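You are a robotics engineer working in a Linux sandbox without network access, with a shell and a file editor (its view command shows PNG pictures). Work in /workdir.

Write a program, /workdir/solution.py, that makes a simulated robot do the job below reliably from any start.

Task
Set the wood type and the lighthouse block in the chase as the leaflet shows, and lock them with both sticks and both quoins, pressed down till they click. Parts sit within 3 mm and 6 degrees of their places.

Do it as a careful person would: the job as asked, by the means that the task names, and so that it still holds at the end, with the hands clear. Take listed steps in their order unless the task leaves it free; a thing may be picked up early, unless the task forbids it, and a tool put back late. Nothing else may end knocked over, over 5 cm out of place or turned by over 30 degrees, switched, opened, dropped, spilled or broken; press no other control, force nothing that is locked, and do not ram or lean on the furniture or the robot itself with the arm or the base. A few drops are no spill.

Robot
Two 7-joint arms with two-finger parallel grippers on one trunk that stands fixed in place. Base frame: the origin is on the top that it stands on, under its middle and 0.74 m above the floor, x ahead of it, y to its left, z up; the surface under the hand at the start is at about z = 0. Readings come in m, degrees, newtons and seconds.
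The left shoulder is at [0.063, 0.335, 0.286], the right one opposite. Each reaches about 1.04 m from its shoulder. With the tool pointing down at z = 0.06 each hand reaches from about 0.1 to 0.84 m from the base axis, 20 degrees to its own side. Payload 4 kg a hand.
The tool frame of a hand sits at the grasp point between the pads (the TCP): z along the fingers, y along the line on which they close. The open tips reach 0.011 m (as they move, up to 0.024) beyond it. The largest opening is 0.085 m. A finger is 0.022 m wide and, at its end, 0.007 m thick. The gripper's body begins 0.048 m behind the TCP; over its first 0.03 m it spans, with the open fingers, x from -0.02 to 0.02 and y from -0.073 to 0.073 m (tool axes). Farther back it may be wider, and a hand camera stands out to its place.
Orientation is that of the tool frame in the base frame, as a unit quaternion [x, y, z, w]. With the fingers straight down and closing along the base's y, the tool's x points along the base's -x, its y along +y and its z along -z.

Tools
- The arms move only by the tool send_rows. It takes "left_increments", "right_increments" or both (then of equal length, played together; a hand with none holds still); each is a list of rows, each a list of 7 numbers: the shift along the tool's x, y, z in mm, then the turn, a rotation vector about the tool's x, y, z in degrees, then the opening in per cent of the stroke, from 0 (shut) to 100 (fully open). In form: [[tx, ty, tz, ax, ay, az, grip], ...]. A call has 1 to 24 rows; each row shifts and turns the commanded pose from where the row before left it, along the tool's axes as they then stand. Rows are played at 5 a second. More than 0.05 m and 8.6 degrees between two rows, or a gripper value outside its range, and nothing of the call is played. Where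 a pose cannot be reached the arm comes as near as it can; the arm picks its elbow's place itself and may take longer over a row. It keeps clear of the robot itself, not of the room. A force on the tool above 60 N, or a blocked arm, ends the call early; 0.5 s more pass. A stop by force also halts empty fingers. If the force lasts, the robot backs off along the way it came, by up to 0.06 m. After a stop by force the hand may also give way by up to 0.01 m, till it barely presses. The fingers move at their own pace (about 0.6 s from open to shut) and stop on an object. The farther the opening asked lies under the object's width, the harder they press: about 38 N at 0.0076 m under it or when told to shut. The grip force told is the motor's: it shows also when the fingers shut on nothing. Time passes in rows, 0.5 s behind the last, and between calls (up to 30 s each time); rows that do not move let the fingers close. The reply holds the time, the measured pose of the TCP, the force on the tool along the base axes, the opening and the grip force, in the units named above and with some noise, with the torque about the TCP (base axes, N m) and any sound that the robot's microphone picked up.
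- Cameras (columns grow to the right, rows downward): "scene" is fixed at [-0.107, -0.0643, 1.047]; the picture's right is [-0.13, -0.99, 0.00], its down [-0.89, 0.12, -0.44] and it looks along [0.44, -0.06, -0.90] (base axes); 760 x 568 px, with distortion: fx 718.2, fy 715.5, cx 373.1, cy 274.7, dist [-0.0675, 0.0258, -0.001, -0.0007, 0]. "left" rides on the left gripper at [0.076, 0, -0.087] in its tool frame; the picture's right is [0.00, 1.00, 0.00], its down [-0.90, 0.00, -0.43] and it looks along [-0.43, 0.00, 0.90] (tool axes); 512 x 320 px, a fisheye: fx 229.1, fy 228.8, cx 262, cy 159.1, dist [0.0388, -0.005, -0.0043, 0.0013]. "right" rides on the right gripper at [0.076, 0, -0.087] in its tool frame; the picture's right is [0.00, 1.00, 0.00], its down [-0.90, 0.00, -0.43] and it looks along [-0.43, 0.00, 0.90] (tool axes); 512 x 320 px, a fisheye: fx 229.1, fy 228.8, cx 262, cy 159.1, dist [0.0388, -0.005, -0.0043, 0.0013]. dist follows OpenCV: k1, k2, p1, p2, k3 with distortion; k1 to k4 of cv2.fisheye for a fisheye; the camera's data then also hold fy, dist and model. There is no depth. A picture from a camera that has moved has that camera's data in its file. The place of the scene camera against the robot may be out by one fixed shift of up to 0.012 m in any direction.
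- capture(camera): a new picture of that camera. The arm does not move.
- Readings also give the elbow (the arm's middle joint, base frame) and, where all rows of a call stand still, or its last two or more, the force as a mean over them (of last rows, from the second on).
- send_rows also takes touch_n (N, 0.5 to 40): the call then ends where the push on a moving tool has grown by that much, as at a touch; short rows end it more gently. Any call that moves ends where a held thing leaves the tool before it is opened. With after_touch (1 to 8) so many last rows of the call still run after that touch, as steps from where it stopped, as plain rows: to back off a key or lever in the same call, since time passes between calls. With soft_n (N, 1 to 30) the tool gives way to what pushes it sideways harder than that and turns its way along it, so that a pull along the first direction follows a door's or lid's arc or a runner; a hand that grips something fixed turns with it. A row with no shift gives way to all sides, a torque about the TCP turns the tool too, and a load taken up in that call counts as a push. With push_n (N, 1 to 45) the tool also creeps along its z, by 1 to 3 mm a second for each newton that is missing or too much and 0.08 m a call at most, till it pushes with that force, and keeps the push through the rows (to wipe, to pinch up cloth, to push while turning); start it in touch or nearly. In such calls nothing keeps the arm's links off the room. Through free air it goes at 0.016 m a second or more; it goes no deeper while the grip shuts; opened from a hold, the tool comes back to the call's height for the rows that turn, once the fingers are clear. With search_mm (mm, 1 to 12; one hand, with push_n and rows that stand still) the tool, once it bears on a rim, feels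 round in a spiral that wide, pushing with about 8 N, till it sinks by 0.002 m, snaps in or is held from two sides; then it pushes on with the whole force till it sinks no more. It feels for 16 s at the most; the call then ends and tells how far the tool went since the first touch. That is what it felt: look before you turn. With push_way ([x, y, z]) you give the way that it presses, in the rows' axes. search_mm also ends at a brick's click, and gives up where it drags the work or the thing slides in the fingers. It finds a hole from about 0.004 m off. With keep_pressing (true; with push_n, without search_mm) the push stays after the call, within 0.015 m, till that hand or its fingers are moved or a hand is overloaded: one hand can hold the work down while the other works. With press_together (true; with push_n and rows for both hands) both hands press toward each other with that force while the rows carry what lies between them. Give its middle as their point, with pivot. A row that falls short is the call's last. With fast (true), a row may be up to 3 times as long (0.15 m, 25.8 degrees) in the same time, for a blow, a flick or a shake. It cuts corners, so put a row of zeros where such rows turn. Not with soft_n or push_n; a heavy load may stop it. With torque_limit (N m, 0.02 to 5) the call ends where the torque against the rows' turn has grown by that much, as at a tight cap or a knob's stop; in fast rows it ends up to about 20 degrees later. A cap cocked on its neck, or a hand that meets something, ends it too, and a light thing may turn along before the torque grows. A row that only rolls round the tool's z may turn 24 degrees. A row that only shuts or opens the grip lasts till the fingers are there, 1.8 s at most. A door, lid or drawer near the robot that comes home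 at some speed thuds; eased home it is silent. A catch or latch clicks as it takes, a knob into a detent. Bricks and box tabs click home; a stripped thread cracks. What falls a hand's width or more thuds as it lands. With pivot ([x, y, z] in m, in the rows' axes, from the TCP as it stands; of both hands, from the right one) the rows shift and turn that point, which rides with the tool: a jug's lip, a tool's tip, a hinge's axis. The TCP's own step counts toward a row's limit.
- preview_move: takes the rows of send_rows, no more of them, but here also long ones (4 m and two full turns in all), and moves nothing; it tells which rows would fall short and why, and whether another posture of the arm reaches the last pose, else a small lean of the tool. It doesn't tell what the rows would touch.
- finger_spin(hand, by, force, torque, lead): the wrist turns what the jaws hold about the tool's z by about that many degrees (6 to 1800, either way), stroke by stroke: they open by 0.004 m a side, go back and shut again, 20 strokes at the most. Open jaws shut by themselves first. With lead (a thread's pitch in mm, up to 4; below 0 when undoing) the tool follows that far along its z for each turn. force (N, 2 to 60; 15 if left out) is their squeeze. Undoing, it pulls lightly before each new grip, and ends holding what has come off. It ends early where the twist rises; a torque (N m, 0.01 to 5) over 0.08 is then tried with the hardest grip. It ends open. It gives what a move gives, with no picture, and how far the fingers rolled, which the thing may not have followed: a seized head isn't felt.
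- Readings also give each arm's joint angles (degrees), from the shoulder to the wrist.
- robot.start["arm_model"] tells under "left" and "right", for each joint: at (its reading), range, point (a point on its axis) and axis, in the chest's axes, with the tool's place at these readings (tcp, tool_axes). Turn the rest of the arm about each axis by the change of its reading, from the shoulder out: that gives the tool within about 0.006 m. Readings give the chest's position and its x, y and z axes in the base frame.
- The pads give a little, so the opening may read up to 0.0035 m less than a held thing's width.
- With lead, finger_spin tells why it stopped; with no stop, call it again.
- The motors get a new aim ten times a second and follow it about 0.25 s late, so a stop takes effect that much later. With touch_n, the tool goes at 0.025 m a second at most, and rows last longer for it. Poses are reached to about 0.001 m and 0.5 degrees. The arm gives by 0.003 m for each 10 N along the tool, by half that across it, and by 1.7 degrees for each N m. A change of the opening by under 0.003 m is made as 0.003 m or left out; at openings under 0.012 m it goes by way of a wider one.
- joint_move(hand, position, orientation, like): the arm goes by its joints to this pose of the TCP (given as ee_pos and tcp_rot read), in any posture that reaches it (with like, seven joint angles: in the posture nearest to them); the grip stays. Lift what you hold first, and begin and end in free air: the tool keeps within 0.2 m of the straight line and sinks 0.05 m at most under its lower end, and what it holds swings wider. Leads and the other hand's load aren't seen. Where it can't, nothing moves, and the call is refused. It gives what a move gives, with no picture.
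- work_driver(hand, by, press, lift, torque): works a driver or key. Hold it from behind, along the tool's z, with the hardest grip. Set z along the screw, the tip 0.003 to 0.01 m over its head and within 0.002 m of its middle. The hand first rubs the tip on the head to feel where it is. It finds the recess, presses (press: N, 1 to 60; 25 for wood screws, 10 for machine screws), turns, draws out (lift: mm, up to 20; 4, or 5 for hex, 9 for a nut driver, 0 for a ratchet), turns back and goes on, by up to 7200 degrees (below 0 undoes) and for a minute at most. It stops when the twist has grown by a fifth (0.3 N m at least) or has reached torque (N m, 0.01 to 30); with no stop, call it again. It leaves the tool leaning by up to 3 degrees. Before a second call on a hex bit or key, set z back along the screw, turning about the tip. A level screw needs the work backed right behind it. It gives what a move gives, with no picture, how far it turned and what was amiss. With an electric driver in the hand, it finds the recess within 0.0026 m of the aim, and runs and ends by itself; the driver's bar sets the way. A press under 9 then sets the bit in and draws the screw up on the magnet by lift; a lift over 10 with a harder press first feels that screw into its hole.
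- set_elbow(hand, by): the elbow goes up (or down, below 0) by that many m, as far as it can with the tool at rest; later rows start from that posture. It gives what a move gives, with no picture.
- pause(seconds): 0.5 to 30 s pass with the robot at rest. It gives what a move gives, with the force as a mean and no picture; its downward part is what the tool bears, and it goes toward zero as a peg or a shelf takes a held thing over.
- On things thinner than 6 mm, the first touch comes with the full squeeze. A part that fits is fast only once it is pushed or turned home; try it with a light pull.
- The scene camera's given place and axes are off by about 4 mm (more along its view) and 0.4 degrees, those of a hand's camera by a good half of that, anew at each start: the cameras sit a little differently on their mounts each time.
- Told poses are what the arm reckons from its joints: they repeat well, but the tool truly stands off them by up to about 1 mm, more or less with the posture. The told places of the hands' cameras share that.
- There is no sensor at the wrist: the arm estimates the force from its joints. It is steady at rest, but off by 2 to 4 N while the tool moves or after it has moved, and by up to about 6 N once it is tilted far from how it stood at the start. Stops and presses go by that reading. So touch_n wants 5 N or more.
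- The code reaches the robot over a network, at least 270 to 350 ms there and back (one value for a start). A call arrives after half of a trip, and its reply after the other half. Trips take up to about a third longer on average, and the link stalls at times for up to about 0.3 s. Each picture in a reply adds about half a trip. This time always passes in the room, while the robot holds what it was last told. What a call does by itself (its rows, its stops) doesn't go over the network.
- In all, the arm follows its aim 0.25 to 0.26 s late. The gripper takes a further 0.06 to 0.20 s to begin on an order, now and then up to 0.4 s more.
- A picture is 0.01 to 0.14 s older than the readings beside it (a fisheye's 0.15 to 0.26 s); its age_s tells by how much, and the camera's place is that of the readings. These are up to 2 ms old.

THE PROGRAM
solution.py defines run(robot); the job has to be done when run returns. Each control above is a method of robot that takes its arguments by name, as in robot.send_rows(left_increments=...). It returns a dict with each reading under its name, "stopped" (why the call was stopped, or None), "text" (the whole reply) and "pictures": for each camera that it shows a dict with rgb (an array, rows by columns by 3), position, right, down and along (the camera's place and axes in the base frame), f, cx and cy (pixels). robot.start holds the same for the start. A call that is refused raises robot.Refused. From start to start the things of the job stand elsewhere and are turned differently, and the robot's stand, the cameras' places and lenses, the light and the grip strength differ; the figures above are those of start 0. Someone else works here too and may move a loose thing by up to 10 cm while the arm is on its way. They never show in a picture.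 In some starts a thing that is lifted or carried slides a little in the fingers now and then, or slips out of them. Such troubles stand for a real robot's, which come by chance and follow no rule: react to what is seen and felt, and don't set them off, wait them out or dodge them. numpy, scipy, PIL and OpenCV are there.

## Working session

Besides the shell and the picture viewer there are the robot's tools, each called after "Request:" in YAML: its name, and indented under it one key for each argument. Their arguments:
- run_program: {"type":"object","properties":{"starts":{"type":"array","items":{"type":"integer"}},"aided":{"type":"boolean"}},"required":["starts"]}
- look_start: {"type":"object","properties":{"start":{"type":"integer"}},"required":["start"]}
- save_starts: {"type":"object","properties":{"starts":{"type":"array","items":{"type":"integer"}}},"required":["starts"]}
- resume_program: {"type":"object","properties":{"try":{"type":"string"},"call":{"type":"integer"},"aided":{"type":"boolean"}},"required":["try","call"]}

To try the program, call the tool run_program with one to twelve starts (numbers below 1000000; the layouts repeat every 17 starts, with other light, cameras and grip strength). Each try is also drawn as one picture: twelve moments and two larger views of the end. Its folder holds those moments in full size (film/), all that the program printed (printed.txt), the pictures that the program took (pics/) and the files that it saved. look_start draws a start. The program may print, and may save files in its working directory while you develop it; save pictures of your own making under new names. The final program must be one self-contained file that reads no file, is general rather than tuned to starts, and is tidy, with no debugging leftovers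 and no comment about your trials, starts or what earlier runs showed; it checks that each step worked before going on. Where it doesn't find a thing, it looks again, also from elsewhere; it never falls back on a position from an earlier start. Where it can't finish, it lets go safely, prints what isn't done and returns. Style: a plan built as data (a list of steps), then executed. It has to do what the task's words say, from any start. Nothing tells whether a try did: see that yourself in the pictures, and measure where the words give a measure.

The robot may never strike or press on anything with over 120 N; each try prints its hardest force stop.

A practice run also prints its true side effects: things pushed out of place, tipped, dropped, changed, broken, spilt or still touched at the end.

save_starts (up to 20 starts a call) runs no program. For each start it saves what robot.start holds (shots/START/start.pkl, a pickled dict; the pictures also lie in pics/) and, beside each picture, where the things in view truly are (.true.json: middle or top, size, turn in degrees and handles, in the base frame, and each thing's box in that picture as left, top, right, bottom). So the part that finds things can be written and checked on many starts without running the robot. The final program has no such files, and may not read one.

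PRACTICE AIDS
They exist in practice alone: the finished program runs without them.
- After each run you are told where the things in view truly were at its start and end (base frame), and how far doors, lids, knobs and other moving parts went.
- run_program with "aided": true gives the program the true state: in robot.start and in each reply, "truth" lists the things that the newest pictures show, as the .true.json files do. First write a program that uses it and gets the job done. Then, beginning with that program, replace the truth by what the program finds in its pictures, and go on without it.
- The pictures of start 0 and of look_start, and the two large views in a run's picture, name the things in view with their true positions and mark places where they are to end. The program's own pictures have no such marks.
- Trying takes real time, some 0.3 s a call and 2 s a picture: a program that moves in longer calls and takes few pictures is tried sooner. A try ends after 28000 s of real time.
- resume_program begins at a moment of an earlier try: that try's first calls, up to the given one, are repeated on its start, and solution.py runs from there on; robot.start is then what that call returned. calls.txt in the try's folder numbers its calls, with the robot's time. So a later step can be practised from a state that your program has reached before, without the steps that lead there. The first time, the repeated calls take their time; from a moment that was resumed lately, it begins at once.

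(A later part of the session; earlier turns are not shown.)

Request:
run_program:
  starts: [103,104,115,116,123,126,127,128,129,130]

```text
start 103: the program ran to its end; ended at 1126 s after 426 calls; force stops 0; side effects: none; picture: runs/017_start103/film.png
truly, at the start (base frame, m): iron chase middle [0.296, -0.147, 0.01], turned 14.0 degrees; letter w block middle [0.191, 0.127, 0.019], turned 35.0 degrees; letter o block middle [0.308, 0.296, 0.021], turned 124.0 degrees; letter l block middle [0.402, 0.189, 0.021], turned -123.0 degrees; letter e block middle [0.226, 0.279, 0.021], turned -135.0 degrees; letter d block middle [0.297, 0.169, 0.021], turned -20.0 degrees; letter i block middle [0.385, 0.265, 0.021], turned -109.0 degrees; letter t block middle [0.2, 0.208, 0.021], turned -51.0 degrees; lighthouse block middle [0.416, -0.322, 0.021], turned 7.0 degrees; short stick middle [0.225, -0.327, 0.019], turned -112.0 degrees; long stick middle [0.205, -0.414, 0.018], turned 10.0 degrees; short quoin middle [0.381, -0.465, 0.016], turned 166.0 degrees; long quoin middle [0.289, -0.318, 0.016], turned 135.0 degrees; forme leaflet middle [0.596, -0.212, 0.133], turned -95.0 degrees; furniture board middle [0.34, -0.4, 0.005], turned -90.0 degrees; type board middle [0.317, 0.188, 0.005], turned -85.0 degrees
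truly, at the end (base frame, m): iron chase middle [0.296, -0.147, 0.01], turned 14.0 degrees; letter w block middle [0.221, -0.129, 0.018], turned 14.0 degrees; letter o block middle [0.255, -0.12, 0.018], turned 14.0 degrees; letter l block middle [0.281, -0.114, 0.018], turned 14.0 degrees; letter e block middle [0.223, -0.173, 0.018], turned 14.0 degrees; letter d block middle [0.249, -0.167, 0.018], turned 14.0 degrees; letter i block middle [0.269, -0.162, 0.018], turned -166.0 degrees; letter t block middle [0.289, -0.157, 0.018], turned 13.0 degrees; lighthouse block middle [0.325, -0.126, 0.018], turned 13.0 degrees; short stick middle [0.359, -0.118, 0.016], turned -77.0 degrees; long stick middle [0.299, -0.185, 0.016], turned 13.0 degrees; short quoin middle [0.374, -0.114, 0.017], turned -167.0 degrees; long quoin middle [0.295, -0.201, 0.017], turned 14.0 degrees; blue t-shirt middle [0.331, 0.438, 0.032], its own corners (two of the hem, then the upper outer ends) [[0.335, 0.359, 0.001], [0.327, 0.431, 0.001], [0.429, 0.487, 0.001], [0.254, 0.383, 0.001]], the middle of its top edge [0.353, 0.522, 0.005], 21% lying open; yellow cloth middle [0.327, -0.725, 0.021], its own corners [[0.269, -0.7, 0.001], [0.299, -0.81, 0.001], [0.358, -0.815, 0.001], [0.422, -0.613, 0.002]], 27% lying open; furniture board middle [0.34, -0.4, 0.005], turned -90.0 degrees
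Setback: the long stick does not seem to lie as it did.
The forme is set and locked.

start 104: the program ran to its end; ended at 1063 s after 410 calls; force stops 0; side effects: none; picture: runs/017_start104/film.png
truly, at the start (base frame, m): iron chase middle [0.292, -0.065, 0.01], turned -15.0 degrees; letter w block middle [0.197, 0.273, 0.021], turned -125.0 degrees; letter o block middle [0.234, 0.368, 0.021], turned -44.0 degrees; letter l block middle [0.357, 0.171, 0.021], turned 179.0 degrees; letter e block middle [0.284, 0.262, 0.021], turned -62.0 degrees; letter d block middle [0.186, 0.189, 0.019], turned 121.0 degrees; letter i block middle [0.456, 0.224, 0.018], turned -53.0 degrees; letter t block middle [0.277, 0.201, 0.021], turned -54.0 degrees; lighthouse block middle [0.403, -0.275, 0.021], turned 69.0 degrees; short stick middle [0.409, -0.381, 0.019], turned 119.0 degrees; long stick middle [0.236, -0.276, 0.019], turned -76.0 degrees; short quoin middle [0.336, -0.387, 0.016], turned 22.0 degrees; long quoin middle [0.313, -0.314, 0.016], turned 82.0 degrees; furniture board middle [0.34, -0.3, 0.005], turned -90.0 degrees; forme leaflet middle [0.604, -0.022, 0.133], turned -89.0 degrees; type board middle [0.32, 0.28, 0.005], turned -90.0 degrees
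truly, at the end (base frame, m): iron chase middle [0.292, -0.065, 0.01], turned -15.0 degrees; letter w block middle [0.235, -0.013, 0.018], turned -15.0 degrees; letter o block middle [0.269, -0.022, 0.018], turned 165.0 degrees; letter l block middle [0.295, -0.029, 0.018], turned -15.0 degrees; letter e block middle [0.216, -0.054, 0.018], turned -15.0 degrees; letter d block middle [0.242, -0.061, 0.018], turned -15.0 degrees; letter i block middle [0.262, -0.066, 0.018], turned -15.0 degrees; letter t block middle [0.282, -0.071, 0.018], turned -15.0 degrees; lighthouse block middle [0.328, -0.061, 0.018], turned -15.0 degrees; short stick middle [0.362, -0.069, 0.016], turned 75.0 degrees; long stick middle [0.277, -0.1, 0.016], turned 165.0 degrees; short quoin middle [0.377, -0.073, 0.017], turned -15.0 degrees; long quoin middle [0.266, -0.113, 0.017], turned -14.0 degrees; blue t-shirt middle [0.331, 0.538, 0.032], its own corners (two of the hem, then the upper outer ends) [[0.335, 0.459, 0.001], [0.327, 0.531, 0.001], [0.429, 0.587, 0.001], [0.254, 0.483, 0.001]], the middle of its top edge [0.353, 0.622, 0.005], 21% lying open; yellow cloth middle [0.327, -0.625, 0.021], its own corners [[0.269, -0.6, 0.001], [0.299, -0.71, 0.001], [0.358, -0.715, 0.001], [0.422, -0.513, 0.002]], 27% lying open; furniture board middle [0.34, -0.3, 0.005], turned -90.0 degrees
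Setback: the right arm was stopped: stopped in row 4 (right hand): the held thing left the tool; the commanded pose is now the measured one.
The forme is set and locked.

start 115: the program ran to its end; ended at 1156 s after 424 calls; force stops 0; side effects: none; picture: runs/017_start115/film.png
truly, at the start (base frame, m): iron chase middle [0.258, -0.076, 0.01], turned 172.0 degrees; letter w block middle [0.197, 0.278, 0.021], turned 2.0 degrees; letter o block middle [0.305, 0.334, 0.021], turned -173.0 degrees; letter l block middle [0.379, 0.176, 0.021], turned 105.0 degrees; letter e block middle [0.282, 0.176, 0.021], turned 38.0 degrees; letter d block middle [0.137, 0.154, 0.016], turned 85.0 degrees; letter i block middle [0.201, 0.107, 0.019], turned -7.0 degrees; letter t block middle [0.219, 0.175, 0.021], turned 88.0 degrees; lighthouse block middle [0.25, -0.289, 0.021], turned 102.0 degrees; short stick middle [0.419, -0.443, 0.01], turned -101.0 degrees; long stick middle [0.175, -0.351, 0.019], turned -95.0 degrees; short quoin middle [0.206, -0.427, 0.016], turned 160.0 degrees; long quoin middle [0.282, -0.389, 0.016], turned 141.0 degrees; forme leaflet middle [0.553, -0.081, 0.133], turned -94.0 degrees; type board middle [0.277, 0.231, 0.005], turned -84.0 degrees; furniture board middle [0.264, -0.358, 0.005], turned -95.0 degrees
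truly, at the end (base frame, m): iron chase middle [0.259, -0.076, 0.01], turned 172.0 degrees; letter w block middle [0.321, -0.12, 0.018], turned 172.0 degrees; letter o block middle [0.286, -0.115, 0.018], turned -8.0 degrees; letter l block middle [0.26, -0.111, 0.018], turned 172.0 degrees; letter e block middle [0.336, -0.078, 0.018], turned 172.0 degrees; letter d block middle [0.309, -0.074, 0.018], turned 172.0 degrees; letter i block middle [0.288, -0.071, 0.018], turned -8.0 degrees; letter t block middle [0.268, -0.068, 0.018], turned 172.0 degrees; lighthouse block middle [0.224, -0.084, 0.018], turned 172.0 degrees; short stick middle [0.189, -0.079, 0.016], turned 82.0 degrees; long stick middle [0.27, -0.039, 0.016], turned -8.0 degrees; short quoin middle [0.174, -0.077, 0.017], turned 172.0 degrees; long quoin middle [0.279, -0.025, 0.017], turned 172.0 degrees; blue t-shirt middle [0.281, 0.488, 0.032], its own corners (two of the hem, then the upper outer ends) [[0.285, 0.409, 0.001], [0.277, 0.481, 0.001], [0.379, 0.537, 0.001], [0.204, 0.433, 0.001]], the middle of its top edge [0.303, 0.572, 0.005], 21% lying open; yellow cloth middle [0.277, -0.675, 0.021], its own corners [[0.219, -0.65, 0.001], [0.249, -0.76, 0.001], [0.308, -0.765, 0.001], [0.372, -0.563, 0.002]], 27% lying open; furniture board middle [0.264, -0.358, 0.005], turned -95.0 degrees
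Setback: the letter W does not seem to lie as it did.
The forme is set and locked.

start 116: the program ran to its end; ended at 1070 s after 406 calls; force stops 0; side effects: none; picture: runs/017_start116/film.png
truly, at the start (base frame, m): iron chase middle [0.234, -0.072, 0.01], turned 65.0 degrees; letter w block middle [0.407, 0.253, 0.018], turned 54.0 degrees; letter o block middle [0.168, 0.259, 0.021], turned 86.0 degrees; letter l block middle [0.33, 0.258, 0.021], turned 38.0 degrees; letter e block middle [0.377, 0.32, 0.021], turned 135.0 degrees; letter d block middle [0.181, 0.13, 0.021], turned 24.0 degrees; letter i block middle [0.351, 0.161, 0.021], turned -90.0 degrees; letter t block middle [0.252, 0.244, 0.021], turned 13.0 degrees; lighthouse block middle [0.329, -0.266, 0.021], turned 127.0 degrees; short stick middle [0.359, -0.415, 0.019], turned -36.0 degrees; long stick middle [0.2, -0.35, 0.019], turned -90.0 degrees; short quoin middle [0.247, -0.435, 0.016], turned -127.0 degrees; long quoin middle [0.262, -0.375, 0.016], turned -173.0 degrees; forme leaflet middle [0.56, -0.062, 0.133], turned -97.0 degrees; furniture board middle [0.29, -0.35, 0.005], turned -90.0 degrees
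truly, at the end (base frame, m): iron chase middle [0.234, -0.072, 0.01], turned 65.0 degrees; letter w block middle [0.173, -0.119, 0.018], turned 65.0 degrees; letter o block middle [0.188, -0.087, 0.018], turned 65.0 degrees; letter l block middle [0.199, -0.063, 0.018], turned 65.0 degrees; letter e block middle [0.209, -0.145, 0.018], turned 65.0 degrees; letter d block middle [0.221, -0.121, 0.018], turned 65.0 degrees; letter i block middle [0.23, -0.102, 0.018], turned -115.0 degrees; letter t block middle [0.238, -0.084, 0.018], turned 65.0 degrees; lighthouse block middle [0.236, -0.037, 0.018], turned 65.0 degrees; short stick middle [0.251, -0.005, 0.016], turned -25.0 degrees; long stick middle [0.266, -0.094, 0.016], turned -115.0 degrees; short quoin middle [0.258, 0.009, 0.017], turned 65.0 degrees; long quoin middle [0.276, -0.106, 0.017], turned 65.0 degrees; blue t-shirt middle [0.281, 0.488, 0.032], its own corners (two of the hem, then the upper outer ends) [[0.285, 0.409, 0.001], [0.277, 0.481, 0.001], [0.379, 0.537, 0.001], [0.204, 0.433, 0.001]], the middle of its top edge [0.303, 0.572, 0.005], 21% lying open; yellow cloth middle [0.277, -0.675, 0.021], its own corners [[0.219, -0.65, 0.001], [0.249, -0.76, 0.001], [0.308, -0.765, 0.001], [0.372, -0.563, 0.002]], 27% lying open; furniture board middle [0.29, -0.35, 0.005], turned -90.0 degrees
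Setback: the left arm was stopped: stopped in row 6 (left hand): the held thing left the tool; the commanded pose is now the measured one.
The forme is set and locked.

start 123: the program ran to its end; ended at 1533 s after 537 calls; force stops 0; side effects: none; picture: runs/017_start123/film.png
truly, at the start (base frame, m): iron chase middle [0.258, -0.075, 0.01], turned 150.0 degrees; letter w block middle [0.132, 0.262, 0.018], turned -78.0 degrees; letter o block middle [0.192, 0.135, 0.021], turned -126.0 degrees; letter l block middle [0.328, 0.183, 0.021], turned 31.0 degrees; letter e block middle [0.249, 0.212, 0.021], turned 8.0 degrees; letter d block middle [0.214, 0.283, 0.021], turned -30.0 degrees; letter i block middle [0.39, 0.22, 0.021], turned 170.0 degrees; letter t block middle [0.213, 0.364, 0.013], turned -139.0 degrees; lighthouse block middle [0.309, -0.276, 0.021], turned -21.0 degrees; short stick middle [0.354, -0.403, 0.019], turned -93.0 degrees; long stick middle [0.163, -0.342, 0.019], turned -108.0 degrees; short quoin middle [0.302, -0.446, 0.016], turned 77.0 degrees; long quoin middle [0.221, -0.355, 0.016], turned -71.0 degrees; forme leaflet middle [0.54, -0.04, 0.133], turned -94.0 degrees; furniture board middle [0.271, -0.354, 0.005], turned -93.0 degrees; type board middle [0.27, 0.23, 0.005], turned -90.0 degrees
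truly, at the end (base frame, m): iron chase middle [0.258, -0.075, 0.01], turned 150.0 degrees; letter w block middle [0.3, -0.14, 0.018], turned 150.0 degrees; letter o block middle [0.269, -0.122, 0.018], turned 150.0 degrees; letter l block middle [0.246, -0.109, 0.018], turned 150.0 degrees; letter e block middle [0.328, -0.106, 0.018], turned 150.0 degrees; letter d block middle [0.306, -0.093, 0.018], turned 150.0 degrees; letter i block middle [0.287, -0.082, 0.018], turned 150.0 degrees; letter t block middle [0.27, -0.072, 0.018], turned 150.0 degrees; lighthouse block middle [0.223, -0.07, 0.018], turned 150.0 degrees; short stick middle [0.192, -0.052, 0.016], turned 60.0 degrees; long stick middle [0.282, -0.045, 0.016], turned -30.0 degrees; short quoin middle [0.178, -0.045, 0.017], turned 150.0 degrees; long quoin middle [0.295, -0.036, 0.017], turned -30.0 degrees; blue t-shirt middle [0.281, 0.488, 0.032], its own corners (two of the hem, then the upper outer ends) [[0.285, 0.409, 0.001], [0.277, 0.481, 0.001], [0.379, 0.537, 0.001], [0.204, 0.433, 0.001]], the middle of its top edge [0.303, 0.572, 0.005], 21% lying open; yellow cloth middle [0.277, -0.675, 0.021], its own corners [[0.219, -0.65, 0.001], [0.249, -0.76, 0.001], [0.308, -0.765, 0.001], [0.372, -0.563, 0.002]], 27% lying open; furniture board middle [0.271, -0.354, 0.005], turned -93.0 degrees
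Setback: the right arm was stopped: stopped in row 19 (right hand): the held thing left the tool; the commanded pose is now the measured one.
Setback: the left arm was stopped: stopped in row 12 (left hand): the held thing left the tool; the commanded pose is now the measured one.
The forme is set and locked.

start 126: the program ran to its end; ended at 1457 s after 536 calls; force stops 0; side effects: none; picture: runs/017_start126/film.png
truly, at the start (base frame, m): iron chase middle [0.283, -0.186, 0.01], turned -98.0 degrees; letter w block middle [0.244, 0.135, 0.021], turned -107.0 degrees; letter o block middle [0.368, 0.15, 0.021], turned -103.0 degrees; letter l block middle [0.162, 0.148, 0.021], turned 109.0 degrees; letter e block middle [0.158, 0.203, 0.021], turned -161.0 degrees; letter d block middle [0.229, 0.006, 0.017], turned 104.0 degrees; letter i block middle [0.221, 0.228, 0.021], turned 122.0 degrees; letter t block middle [0.114, 0.04, 0.013], turned 1.0 degrees; lighthouse block middle [0.35, -0.388, 0.021], turned 90.0 degrees; short stick middle [0.364, -0.497, 0.019], turned -116.0 degrees; long stick middle [0.207, -0.517, 0.019], turned 108.0 degrees; short quoin middle [0.429, -0.512, 0.007], turned -177.0 degrees; long quoin middle [0.251, -0.341, 0.016], turned 173.0 degrees; forme leaflet middle [0.545, -0.176, 0.133], turned -89.0 degrees; type board middle [0.27, 0.13, 0.005], turned -90.0 degrees; furniture board middle [0.29, -0.45, 0.005], turned -90.0 degrees
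truly, at the end (base frame, m): iron chase middle [0.284, -0.186, 0.01], turned -98.0 degrees; letter w block middle [0.328, -0.123, 0.018], turned -98.0 degrees; letter o block middle [0.323, -0.159, 0.018], turned 82.0 degrees; letter l block middle [0.319, -0.185, 0.018], turned -98.0 degrees; letter e block middle [0.285, -0.109, 0.018], turned -98.0 degrees; letter d block middle [0.282, -0.136, 0.018], turned -98.0 degrees; letter i block middle [0.279, -0.157, 0.018], turned -98.0 degrees; letter t block middle [0.276, -0.177, 0.018], turned -98.0 degrees; lighthouse block middle [0.292, -0.221, 0.018], turned -98.0 degrees; short stick middle [0.288, -0.256, 0.016], turned 172.0 degrees; long stick middle [0.246, -0.175, 0.016], turned -98.0 degrees; short quoin middle [0.286, -0.272, 0.017], turned 82.0 degrees; long quoin middle [0.233, -0.167, 0.017], turned 82.0 degrees; furniture board middle [0.29, -0.45, 0.005], turned -90.0 degrees; blue t-shirt middle [0.281, 0.388, 0.032], its own corners (two of the hem, then the upper outer ends) [[0.285, 0.309, 0.001], [0.277, 0.381, 0.001], [0.379, 0.437, 0.001], [0.204, 0.333, 0.001]], the middle of its top edge [0.303, 0.472, 0.005], 21% lying open; yellow cloth middle [0.277, -0.775, 0.021], its own corners [[0.219, -0.75, 0.001], [0.249, -0.86, 0.001], [0.308, -0.865, 0.001], [0.372, -0.663, 0.002]], 27% lying open
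Setback: the long stick or the chase has shifted.
Setback: the long stick or the chase has shifted.
Setback: the left arm was stopped: stopped in row 5 (left hand): the held thing left the tool; the commanded pose is now the measured one.
The forme is set and locked.

start 127: the program ran to its end; ended at 1241 s after 466 calls; force stops 0; side effects: none; picture: runs/017_start127/film.png
truly, at the start (base frame, m): iron chase middle [0.249, -0.078, 0.01], turned -39.0 degrees; letter w block middle [0.384, 0.192, 0.021], turned 73.0 degrees; letter o block middle [0.151, 0.317, 0.021], turned -169.0 degrees; letter l block middle [0.306, 0.171, 0.021], turned -84.0 degrees; letter e block middle [0.248, 0.162, 0.021], turned 22.0 degrees; letter d block middle [0.224, 0.234, 0.021], turned -167.0 degrees; letter i block middle [0.257, 0.321, 0.021], turned -130.0 degrees; letter t block middle [0.163, 0.203, 0.021], turned 67.0 degrees; lighthouse block middle [0.342, -0.274, 0.021], turned 43.0 degrees; short stick middle [0.395, -0.414, 0.019], turned -124.0 degrees; long stick middle [0.197, -0.354, 0.019], turned -92.0 degrees; short quoin middle [0.258, -0.448, 0.016], turned -57.0 degrees; long quoin middle [0.243, -0.32, 0.016], turned -69.0 degrees; forme leaflet middle [0.548, -0.169, 0.133], turned -88.0 degrees; furniture board middle [0.287, -0.358, 0.005], turned -92.0 degrees; type board middle [0.27, 0.23, 0.005], turned -90.0 degrees
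truly, at the end (base frame, m): iron chase middle [0.249, -0.078, 0.01], turned -39.0 degrees; letter w block middle [0.218, -0.007, 0.018], turned -39.0 degrees; letter o block middle [0.246, -0.029, 0.018], turned 141.0 degrees; letter l block middle [0.266, -0.046, 0.018], turned -39.0 degrees; letter e block middle [0.184, -0.036, 0.018], turned -39.0 degrees; letter d block middle [0.204, -0.053, 0.018], turned -39.0 degrees; letter i block middle [0.221, -0.066, 0.018], turned 141.0 degrees; letter t block middle [0.237, -0.079, 0.018], turned -39.0 degrees; lighthouse block middle [0.283, -0.088, 0.018], turned -39.0 degrees; short stick middle [0.31, -0.111, 0.016], turned -129.0 degrees; long stick middle [0.22, -0.103, 0.016], turned 141.0 degrees; short quoin middle [0.322, -0.12, 0.017], turned -39.0 degrees; long quoin middle [0.205, -0.11, 0.017], turned -39.0 degrees; blue t-shirt middle [0.281, 0.488, 0.032], its own corners (two of the hem, then the upper outer ends) [[0.285, 0.409, 0.001], [0.277, 0.481, 0.001], [0.379, 0.537, 0.001], [0.204, 0.433, 0.001]], the middle of its top edge [0.303, 0.572, 0.005], 21% lying open; yellow cloth middle [0.277, -0.675, 0.021], its own corners [[0.219, -0.65, 0.001], [0.249, -0.76, 0.001], [0.308, -0.765, 0.001], [0.372, -0.562, 0.002]], 27% lying open; furniture board middle [0.287, -0.358, 0.005], turned -92.0 degrees
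Setback: the left arm was stopped: stopped in row 4 (left hand): the held thing left the tool; the commanded pose is now the measured one.
The forme is set and locked.

start 128: the program ran to its end; ended at 1212 s after 445 calls; force stops 0; side effects: none; picture: runs/017_start128/film.png
truly, at the start (base frame, m): iron chase middle [0.253, -0.095, 0.01], turned -102.0 degrees; letter w block middle [0.276, 0.206, 0.021], turned -7.0 degrees; letter o block middle [0.256, 0.32, 0.021], turned 21.0 degrees; letter l block middle [0.234, 0.131, 0.021], turned -16.0 degrees; letter e block middle [0.133, 0.111, 0.015], turned -161.0 degrees; letter d block middle [0.403, 0.322, 0.019], turned 133.0 degrees; letter i block middle [0.334, 0.244, 0.021], turned 6.0 degrees; letter t block middle [0.196, 0.329, 0.021], turned 67.0 degrees; lighthouse block middle [0.363, -0.293, 0.021], turned 0.0 degrees; short stick middle [0.42, -0.377, 0.018], turned 167.0 degrees; long stick middle [0.2, -0.35, 0.019], turned -90.0 degrees; short quoin middle [0.282, -0.442, 0.016], turned 129.0 degrees; long quoin middle [0.28, -0.379, 0.016], turned 30.0 degrees; forme leaflet middle [0.559, -0.104, 0.133], turned -98.0 degrees; type board middle [0.27, 0.23, 0.005], turned -90.0 degrees; furniture board middle [0.29, -0.35, 0.005], turned -90.0 degrees
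truly, at the end (base frame, m): iron chase middle [0.253, -0.095, 0.01], turned -102.0 degrees; letter w block middle [0.302, -0.036, 0.018], turned -102.0 degrees; letter o block middle [0.294, -0.07, 0.018], turned -102.0 degrees; letter l block middle [0.289, -0.096, 0.018], turned -102.0 degrees; letter e block middle [0.26, -0.019, 0.018], turned -102.0 degrees; letter d block middle [0.255, -0.044, 0.018], turned -102.0 degrees; letter i block middle [0.25, -0.065, 0.018], turned -102.0 degrees; letter t block middle [0.246, -0.085, 0.018], turned -102.0 degrees; lighthouse block middle [0.259, -0.13, 0.018], turned -102.0 degrees; short stick middle [0.251, -0.165, 0.016], turned -12.0 degrees; long stick middle [0.217, -0.081, 0.016], turned 78.0 degrees; short quoin middle [0.248, -0.18, 0.017], turned -102.0 degrees; long quoin middle [0.204, -0.072, 0.017], turned 78.0 degrees; blue t-shirt middle [0.281, 0.488, 0.032], its own corners (two of the hem, then the upper outer ends) [[0.285, 0.409, 0.001], [0.277, 0.481, 0.001], [0.379, 0.537, 0.001], [0.204, 0.433, 0.001]], the middle of its top edge [0.303, 0.572, 0.005], 21% lying open; yellow cloth middle [0.277, -0.675, 0.021], its own corners [[0.219, -0.65, 0.001], [0.249, -0.76, 0.001], [0.308, -0.765, 0.001], [0.372, -0.563, 0.002]], 27% lying open; furniture board middle [0.29, -0.35, 0.005], turned -90.0 degrees
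The forme is set and locked.

start 129: the program ran to its end; ended at 1092 s after 400 calls; force stops 0; side effects: none; picture: runs/017_start129/film.png
truly, at the start (base frame, m): iron chase middle [0.304, -0.136, 0.01], turned 180.0 degrees; letter w block middle [0.447, 0.153, 0.018], turned 36.0 degrees; letter o block middle [0.248, 0.243, 0.021], turned -1.0 degrees; letter l block middle [0.281, 0.145, 0.021], turned -72.0 degrees; letter e block middle [0.281, 0.193, 0.021], turned -85.0 degrees; letter d block middle [0.358, 0.154, 0.021], turned 14.0 degrees; letter i block middle [0.207, 0.292, 0.021], turned -172.0 degrees; letter t block middle [0.315, 0.291, 0.021], turned 167.0 degrees; lighthouse block middle [0.4, -0.338, 0.021], turned 90.0 degrees; short stick middle [0.392, -0.446, 0.019], turned -159.0 degrees; long stick middle [0.243, -0.358, 0.019], turned -105.0 degrees; short quoin middle [0.372, -0.509, 0.016], turned -95.0 degrees; long quoin middle [0.325, -0.381, 0.016], turned 90.0 degrees; forme leaflet middle [0.608, -0.102, 0.133], turned -92.0 degrees; furniture board middle [0.34, -0.4, 0.005], turned -90.0 degrees; type board middle [0.311, 0.187, 0.005], turned -89.0 degrees
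truly, at the end (base frame, m): iron chase middle [0.304, -0.136, 0.01], turned 180.0 degrees; letter w block middle [0.372, -0.172, 0.018], turned 180.0 degrees; letter o block middle [0.336, -0.172, 0.018], turned -1.0 degrees; letter l block middle [0.31, -0.172, 0.018], turned 179.0 degrees; letter e block middle [0.38, -0.128, 0.018], turned 179.0 degrees; letter d block middle [0.354, -0.128, 0.018], turned 179.0 degrees; letter i block middle [0.333, -0.128, 0.018], turned -1.0 degrees; letter t block middle [0.312, -0.128, 0.018], turned 179.0 degrees; lighthouse block middle [0.271, -0.149, 0.018], turned 179.0 degrees; short stick middle [0.236, -0.149, 0.016], turned -91.0 degrees; long stick middle [0.31, -0.098, 0.016], turned -1.0 degrees; short quoin middle [0.22, -0.149, 0.017], turned 179.0 degrees; long quoin middle [0.317, -0.084, 0.017], turned 0.0 degrees; blue t-shirt middle [0.331, 0.438, 0.032], its own corners (two of the hem, then the upper outer ends) [[0.335, 0.359, 0.001], [0.327, 0.431, 0.001], [0.429, 0.487, 0.001], [0.254, 0.383, 0.001]], the middle of its top edge [0.353, 0.522, 0.005], 21% lying open; yellow cloth middle [0.327, -0.725, 0.021], its own corners [[0.269, -0.7, 0.001], [0.299, -0.81, 0.001], [0.358, -0.815, 0.001], [0.422, -0.613, 0.002]], 27% lying open; furniture board middle [0.34, -0.4, 0.005], turned -90.0 degrees
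The forme is set and locked.

start 130: the program ran to its end; ended at 1059 s after 408 calls; force stops 0; side effects: none; picture: runs/017_start130/film.png
truly, at the start (base frame, m): iron chase middle [0.3, -0.15, 0.01], turned -90.0 degrees; letter w block middle [0.238, 0.201, 0.021], turned -124.0 degrees; letter o block middle [0.182, 0.127, 0.017], turned -165.0 degrees; letter l block middle [0.245, 0.061, 0.021], turned 149.0 degrees; letter e block middle [0.339, 0.179, 0.021], turned -11.0 degrees; letter d block middle [0.343, 0.25, 0.021], turned -20.0 degrees; letter i block middle [0.396, 0.178, 0.021], turned 120.0 degrees; letter t block middle [0.394, 0.268, 0.021], turned -174.0 degrees; lighthouse block middle [0.348, -0.393, 0.021], turned -128.0 degrees; short stick middle [0.451, -0.509, 0.019], turned 119.0 degrees; long stick middle [0.214, -0.425, 0.018], turned -139.0 degrees; short quoin middle [0.326, -0.509, 0.016], turned -97.0 degrees; long quoin middle [0.413, -0.264, 0.007], turned -39.0 degrees; forme leaflet middle [0.604, -0.112, 0.133], turned -91.0 degrees; furniture board middle [0.34, -0.4, 0.005], turned -90.0 degrees; type board middle [0.319, 0.156, 0.005], turned -87.0 degrees
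truly, at the end (base frame, m): iron chase middle [0.3, -0.15, 0.01], turned -90.0 degrees; letter w block middle [0.336, -0.082, 0.018], turned -90.0 degrees; letter o block middle [0.336, -0.117, 0.018], turned 90.0 degrees; letter l block middle [0.335, -0.144, 0.018], turned -90.0 degrees; letter e block middle [0.292, -0.073, 0.018], turned -90.0 degrees; letter d block middle [0.292, -0.1, 0.018], turned -90.0 degrees; letter i block middle [0.292, -0.121, 0.018], turned -90.0 degrees; letter t block middle [0.291, -0.142, 0.018], turned -90.0 degrees; lighthouse block middle [0.313, -0.183, 0.018], turned -90.0 degrees; short stick middle [0.313, -0.218, 0.016], turned 180.0 degrees; long stick middle [0.262, -0.144, 0.016], turned 90.0 degrees; short quoin middle [0.313, -0.234, 0.017], turned 90.0 degrees; long quoin middle [0.247, -0.137, 0.017], turned 90.0 degrees; blue t-shirt middle [0.331, 0.438, 0.032], its own corners (two of the hem, then the upper outer ends) [[0.335, 0.359, 0.001], [0.327, 0.431, 0.001], [0.429, 0.487, 0.001], [0.254, 0.383, 0.001]], the middle of its top edge [0.353, 0.522, 0.005], 21% lying open; yellow cloth middle [0.327, -0.725, 0.021], its own corners [[0.269, -0.7, 0.001], [0.299, -0.81, 0.001], [0.358, -0.815, 0.001], [0.422, -0.613, 0.002]], 27% lying open; furniture board middle [0.34, -0.4, 0.005], turned -90.0 degrees
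The forme is set and locked.
```

```bash
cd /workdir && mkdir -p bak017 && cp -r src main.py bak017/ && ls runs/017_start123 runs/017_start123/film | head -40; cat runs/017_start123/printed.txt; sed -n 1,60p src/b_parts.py
```

```text
runs/017_start123:
calls.txt
film
film.png
pics
printed.txt
solution.py

runs/017_start123/film:
00_0s.png
01_53s.png
02_98s.png
03_142s.png
04_248s.png
05_348s.png
06_550s.png
07_756s.png
08_986s.png
09_1155s.png
10_1350s.png
11_1533s.png
Setback: the right arm was stopped: stopped in row 19 (right hand): the held thing left the tool; the commanded pose is now the measured one.
Setback: the left arm was stopped: stopped in row 12 (left hand): the held thing left the tool; the commanded pose is now the measured one.
The forme is set and locked.


# ---------------------------------------------------------------------------------------------
# Models of the chase and the parts
# ---------------------------------------------------------------------------------------------

@dataclass
class Edges:
    """Points along a model's edges, with the edge's direction and the normals of its two faces."""
    points: np.ndarray
    along: np.ndarray
    faces: np.ndarray
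    inked: np.ndarray

    def __add__(self, other):
        return Edges(*(np.concatenate([a, b]) for a, b in zip(vars(self).values(), vars(other).values())))


def line_edges(lines, spacing, inked=False):
    """Edges from (start, end, first face normal, second face normal) tuples."""
    rows = []
    for start, end, first, second in lines:
        start, end = np.array(start, float), np.array(end, float)
        count = max(1, round(np.linalg.norm(end - start) / spacing))
        rows += [(start + (k + 0.5) / count * (end - start), unit(end - start), (first, second), inked)
                 for k in range(count)]
    return Edges(*(np.array(column) for column in zip(*rows)))


def ring_lines(ring, height, lid=Z):
    """The level edges of a prism whose outline runs with the material on its left."""
    return [((*a, height), (*b, height), lid, unit(np.array([b[1] - a[1], a[0] - b[0], 0.0])))
            for a, b in zip(ring, [*ring[1:], ring[0]])]


def rectangle(left, bottom, right, top):
    return [(left, bottom), (right, bottom), (right, top), (left, top)]


def box_skin(box, spacing):
    """Points spread over a box's faces, clear of its edges, and their normals."""
    spans = [np.linspace(-1, 1, max(2, int(2 * half / spacing))) * max(half - 0.7 * spacing, 0)
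             for half in box.half]
    points, normals = [], []
    for axis, side in itertools.product(range(3), (-1, 1)):
        face = list(itertools.product(*spans[:axis], [side * box.half[axis]], *spans[axis + 1:]))
        points += face
        normals += [side * np.eye(3)[axis]] * len(face)
    return apply(box.pose, points), np.array(normals)


def box_lines(low, high):
    ring = rectangle(*low[:2], *high[:2])
    top, foot = ring_lines(ring, high[2]), ring_lines(ring, low[2], -Z)
    return top + foot + [(foot[k][0], top[k][0], top[k - 1][3], top[k][3]) for k in range(4)]


# The chase's frame lies on the table under its middle; x runs along the lines of type, y up the forme.
FLOOR, WALL = 6.0, 20.0
LEFT, RIGHT, BOTTOM, TOP = -88.8, 76.8, -45.4, 57.5
```

View /workdir/runs/017_start123/film.png

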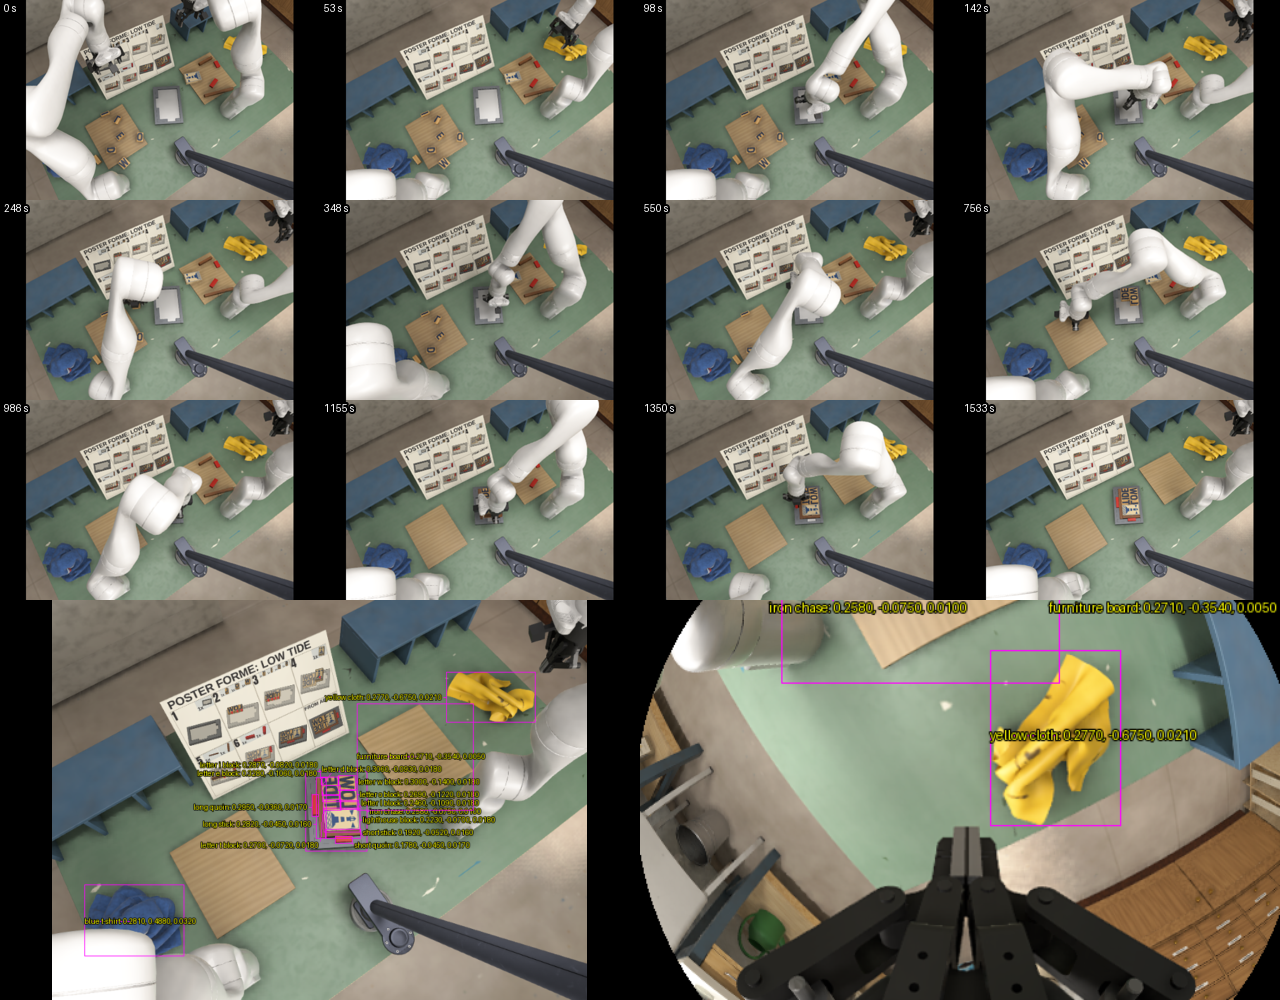

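```bash
cd /workdir && sed -n 60,210p src/b_parts.py | cut -c1-170 | grep -v '^\s*"[A-Za-z0-9+/=]\{60,\}' | head -150
```

```text
LEFT, RIGHT, BOTTOM, TOP = -88.8, 76.8, -45.4, 57.5
LONG_NOTCH, LONG_NOTCH_DEPTH = (-41.35, 15.45), -59.5
SHORT_NOTCH, SHORT_NOTCH_DEPTH = (-6.9, 33.9), 91.0
OUTER_X, OUTER_Y = 103.0, 71.5

CHASE_RING = [(LEFT, TOP), (RIGHT, TOP), (RIGHT, SHORT_NOTCH[1]), (SHORT_NOTCH_DEPTH, SHORT_NOTCH[1]),
              (SHORT_NOTCH_DEPTH, SHORT_NOTCH[0]), (RIGHT, SHORT_NOTCH[0]), (RIGHT, BOTTOM),
              (LONG_NOTCH[1], BOTTOM), (LONG_NOTCH[1], LONG_NOTCH_DEPTH),
              (LONG_NOTCH[0], LONG_NOTCH_DEPTH), (LONG_NOTCH[0], BOTTOM), (LEFT, BOTTOM)]
CHASE_EDGES = line_edges(
    ring_lines(CHASE_RING, WALL) + [(a, b, side, side) for a, b, _, side in ring_lines(CHASE_RING, FLOOR)]
    + ring_lines(rectangle(-OUTER_X, -OUTER_Y, OUTER_X, OUTER_Y), WALL), 4)
CHASE_WALLS = [Box.spanning((x0, y0, 0), (x1, y1, WALL)) for x0, y0, x1, y1 in (
    (-OUTER_X, -OUTER_Y, LEFT, OUTER_Y), (-OUTER_X, TOP, OUTER_X, OUTER_Y),
    (SHORT_NOTCH_DEPTH, -OUTER_Y, OUTER_X, OUTER_Y), (-OUTER_X, -OUTER_Y, OUTER_X, LONG_NOTCH_DEPTH),
    (RIGHT, SHORT_NOTCH[1], OUTER_X, OUTER_Y), (RIGHT, -OUTER_Y, OUTER_X, SHORT_NOTCH[0]),
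    (LONG_NOTCH[1], -OUTER_Y, OUTER_X, BOTTOM), (-OUTER_X, -OUTER_Y, LONG_NOTCH[0], BOTTOM))]


def arc(x, y, across, along, start, end):
    """Points on a slightly squared ellipse, as the bowls of the letters are cut."""
    angles = np.radians(np.linspace(start, end, 1 + int(abs(end - start) / 15)))
    rays = np.c_[np.cos(angles), np.sin(angles)]
    return [tuple(point) for point in np.sign(rays) * np.abs(rays) ** 0.72 * (across, along) + (x, y)]


def mirrored(half):
    """A whole outline from its right half, given from the bottom up."""
    return [*half, *((-x, y) for x, y in reversed(half) if x)]


@dataclass(eq=False)
class Kind:
    """A box-shaped thing: its size, colour, place in the chase and the inked figure on its face.

    The figure stands out by relief; plain is the part of the face that bears no finer lines.
    A wedge is thinner at its foot by twice the taper.
    """
    name: str
    size: tuple
    colour: str
    place: np.ndarray = None
    figure: list = field(default_factory=list)
    relief: float = 0.0
    two_way: bool = False
    plain: tuple = (-99, -99, 99, 99)
    taper: float = 0.0

    def __post_init__(self):
        self.size = np.array(self.size, float)
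        self.half = self.size / 2
        self.corners = corners(-self.half, self.half)
        self.grain = max(1.0, np.sqrt(self.size[0] * self.size[1]) / 55)
        shoulder = self.half - self.relief * Z
        self.body = Box.spanning(-self.half, shoulder)
        self.solids = [self.body]
        self.edges = line_edges(box_lines(-self.half, shoulder), 3.5 * self.grain)
        self.skin, self.normals = box_skin(self.body, 2.5 * self.grain)
        points, normals = box_skin(self.body, 4 * self.grain)
        self.halo = points + 4.5 * self.grain * normals
        self.halo_sides = (normals @ np.r_[np.eye(3), -np.eye(3)].T > 0.5).astype(float)
        self.inked = np.zeros(len(self.skin), bool)
        if self.figure:
            self.cut_figure()
        if self.taper:
            self.cut_wedge()
        self.has_face = bool(self.figure or self.taper)
        axes = (X, Y, Z) if not self.has_face else (Z,) if self.two_way else ()
        self.symmetries = [np.eye(4), *(turn(axis, 180) for axis in axes)]

    def cut_figure(self):
        top, face = self.half[2], self.normals[:, 2] > 0.5
        depth = np.array([[cv2.pointPolygonTest(np.float32(ring), tuple(point[:2]), True)
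                           for ring in self.figure] for point in self.skin])
        self.inked = face & ((depth > 0).sum(axis=1) % 2 == 1)
        self.skin[face, 2] = top
        within = ((self.skin[:, :2] > self.plain[:2]) & (self.skin[:, :2] < self.plain[2:])).all(axis=1)
        plain = ~face | within & (np.abs(depth).min(axis=1) > 1.2)
        outline = [line for ring in self.figure for line in ring_lines(ring, top)]
        self.edges += line_edges(
            [(a, b, Z, unit(0.13 * Z - side)) for a, b, _, side in outline]
            + [(a - self.relief * Z, b - self.relief * Z, Z, unit(0.13 * Z + side))
               for a, b, _, side in outline], 3 * self.grain, inked=True)
        walls = line_edges(outline, 2.5)
        count = len(walls.points) if self.relief else 0
        self.skin = np.r_[self.skin[plain], walls.points[:count] - 0.4 * self.relief * Z]
        self.normals = np.r_[self.normals[plain], walls.faces[:count, 1]]
        self.inked = np.r_[self.inked[plain], np.ones(count, bool)]

    def cut_wedge(self):
        for points in (self.edges.points, self.skin, self.halo):
            points[:, 1] *= 1 - self.taper / self.half[1] * (self.half[2] - points[:, 2]) / self.size[2]
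        for normals in (self.edges.faces, self.normals):
            normals[..., 2] -= np.abs(normals[..., 1]) * self.taper / self.size[2]
        self.solids = [Box(np.eye(4), self.half - self.taper * Y)]

    def box(self, pose):
        return Box(pose, self.half)

    def solids_at(self, pose):
        return placed(pose, self.solids)

    def height(self, pose):
        return np.abs(pose[2, :3]) @ self.size

    @cached_property
    def stances(self):
        """The ways in which it can rest that look different, face up first."""
        found = []
        for stance in (np.eye(4), turn(X, 90), turn(Y, 90), turn(Y, -90), turn(X, -90), turn(X, 180)):
            if not any((other @ flip)[2, :3] @ stance[2, :3] > 0.9
                       for other in found for flip in self.symmetries):
                found.append(stance)
        return found


def letter(name, width, left, row, figure, two_way=False):
    place = shift(LEFT + left + width / 2, TOP - 22.2 - 44.1 * row, FLOOR + 11.5)
    return Kind("letter " + name, (width, 44, 23), "wood", place, figure, 3.0, two_way)


LETTER_W = letter("W", 41, 0, 0, [mirrored(
    [(0, 3.5), (5.5, -19), (11.2, -19), (18.2, 19), (12.2, 19), (7.9, -5.4), (3, 19)])])
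LETTER_O = letter("O", 30, 41, 0, [arc(0, 0, 13, 19.2, 0, 345), arc(0, 0, 6.3, 12.5, 345, 0)], True)
LETTER_L = letter("L", 23, 71, 0, [[(-9.6, -19), (9.3, -19), (9.3, 19), (2.7, 19), (2.7, -12.4), (-9.6, -12.4)]])
LETTER_E = letter("E", 25, 0, 1, [[
    (-10.2, -19), (10, -19), (10, 19), (-10.2, 19), (-10.2, 12.4), (3.3, 12.4), (3.3, 3.2), (-7, 3.2),
    (-7, -3.2), (3.3, -3.2), (3.3, -12.4), (-10.2, -12.4)]])
LETTER_D = letter("D", 28, 25, 1, [[(11.9, -19), (11.9, 19), *arc(3, 0, 15, 19, 90, 270)],
                                   [(5.4, 12.4), (5.4, -12.4), *arc(3, 0, 8.4, 12.4, 270, 90)]])
LETTER_I = letter("I", 14.5, 53, 1, [rectangle(-3.3, -19, 3.3, 19)], True)
LETTER_T = letter("T", 26.5, 67.5, 1, [mirrored([(3.3, -19), (3.3, 12.4), (11, 12.4), (11, 19)])])
LIGHTHOUSE = Kind("lighthouse block", (56, 88, 23), "wood", shift(LEFT + 122.4, TOP - 44.2, FLOOR + 11.5), [
    mirrored([(20.8, -26.2), (12.3, -18), (8.7, -17.8), (7.8, -8.5)]), mirrored([(6.9, -2.4), (6.1, 6.5)]),
    mirrored([(5.2, 12.3), (4.5, 21), (7.3, 21), (7.3, 23)]), mirrored([(6.6, 30.5), (0, 36.5)]),
    [(-23.2, 22), (-9, 27.1), (-23.2, 32)], [(23.2, 32), (9, 27.1), (23.2, 22)]],
    plain=(-23, -26, 23, 39))
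LONG_STICK = Kind("long stick", (165, 14, 19), "brown", shift((LEFT + RIGHT) / 2, BOTTOM + 7.1, FLOOR + 9.5))
SHORT_STICK = Kind("short stick", (88, 14, 19), "brown", shift(RIGHT - 7.1, TOP - 44.3, FLOOR + 9.5) @ turn(Z, 90))
LONG_QUOIN = Kind("long quoin", (56, 14, 22), "red", shift(np.mean(LONG_NOTCH), BOTTOM - 7, FLOOR + 11),
                  two_way=True, taper=2.0)
SHORT_QUOIN = Kind("short quoin", (40, 14, 22), "red", shift(RIGHT + 7, np.mean(SHORT_NOTCH), FLOOR + 11) @ turn(Z, 90),
                   two_way=True, taper=2.0)
LETTERS = [LETTER_W, LETTER_O, LETTER_L, LETTER_E, LETTER_D, LETTER_I, LETTER_T]
PARTS = [*LETTERS, LIGHTHOUSE, LONG_STICK, SHORT_STICK, LONG_QUOIN, SHORT_QUOIN]

BOARD = Kind("board", (220, 250, 9), "wood")
CHASE = Kind("chase", (2 * OUTER_X, 2 * OUTER_Y, WALL), "grey")
CHASE.edges = replace(CHASE_EDGES, points=CHASE_EDGES.points - WALL / 2 * Z)
CHASE_LOOKALIKES = [shift(x, y) @ turn(Z, yaw) for x in (-12, 0, 12) for y in (-12, 0, 12) for yaw in (0, 180)]
```

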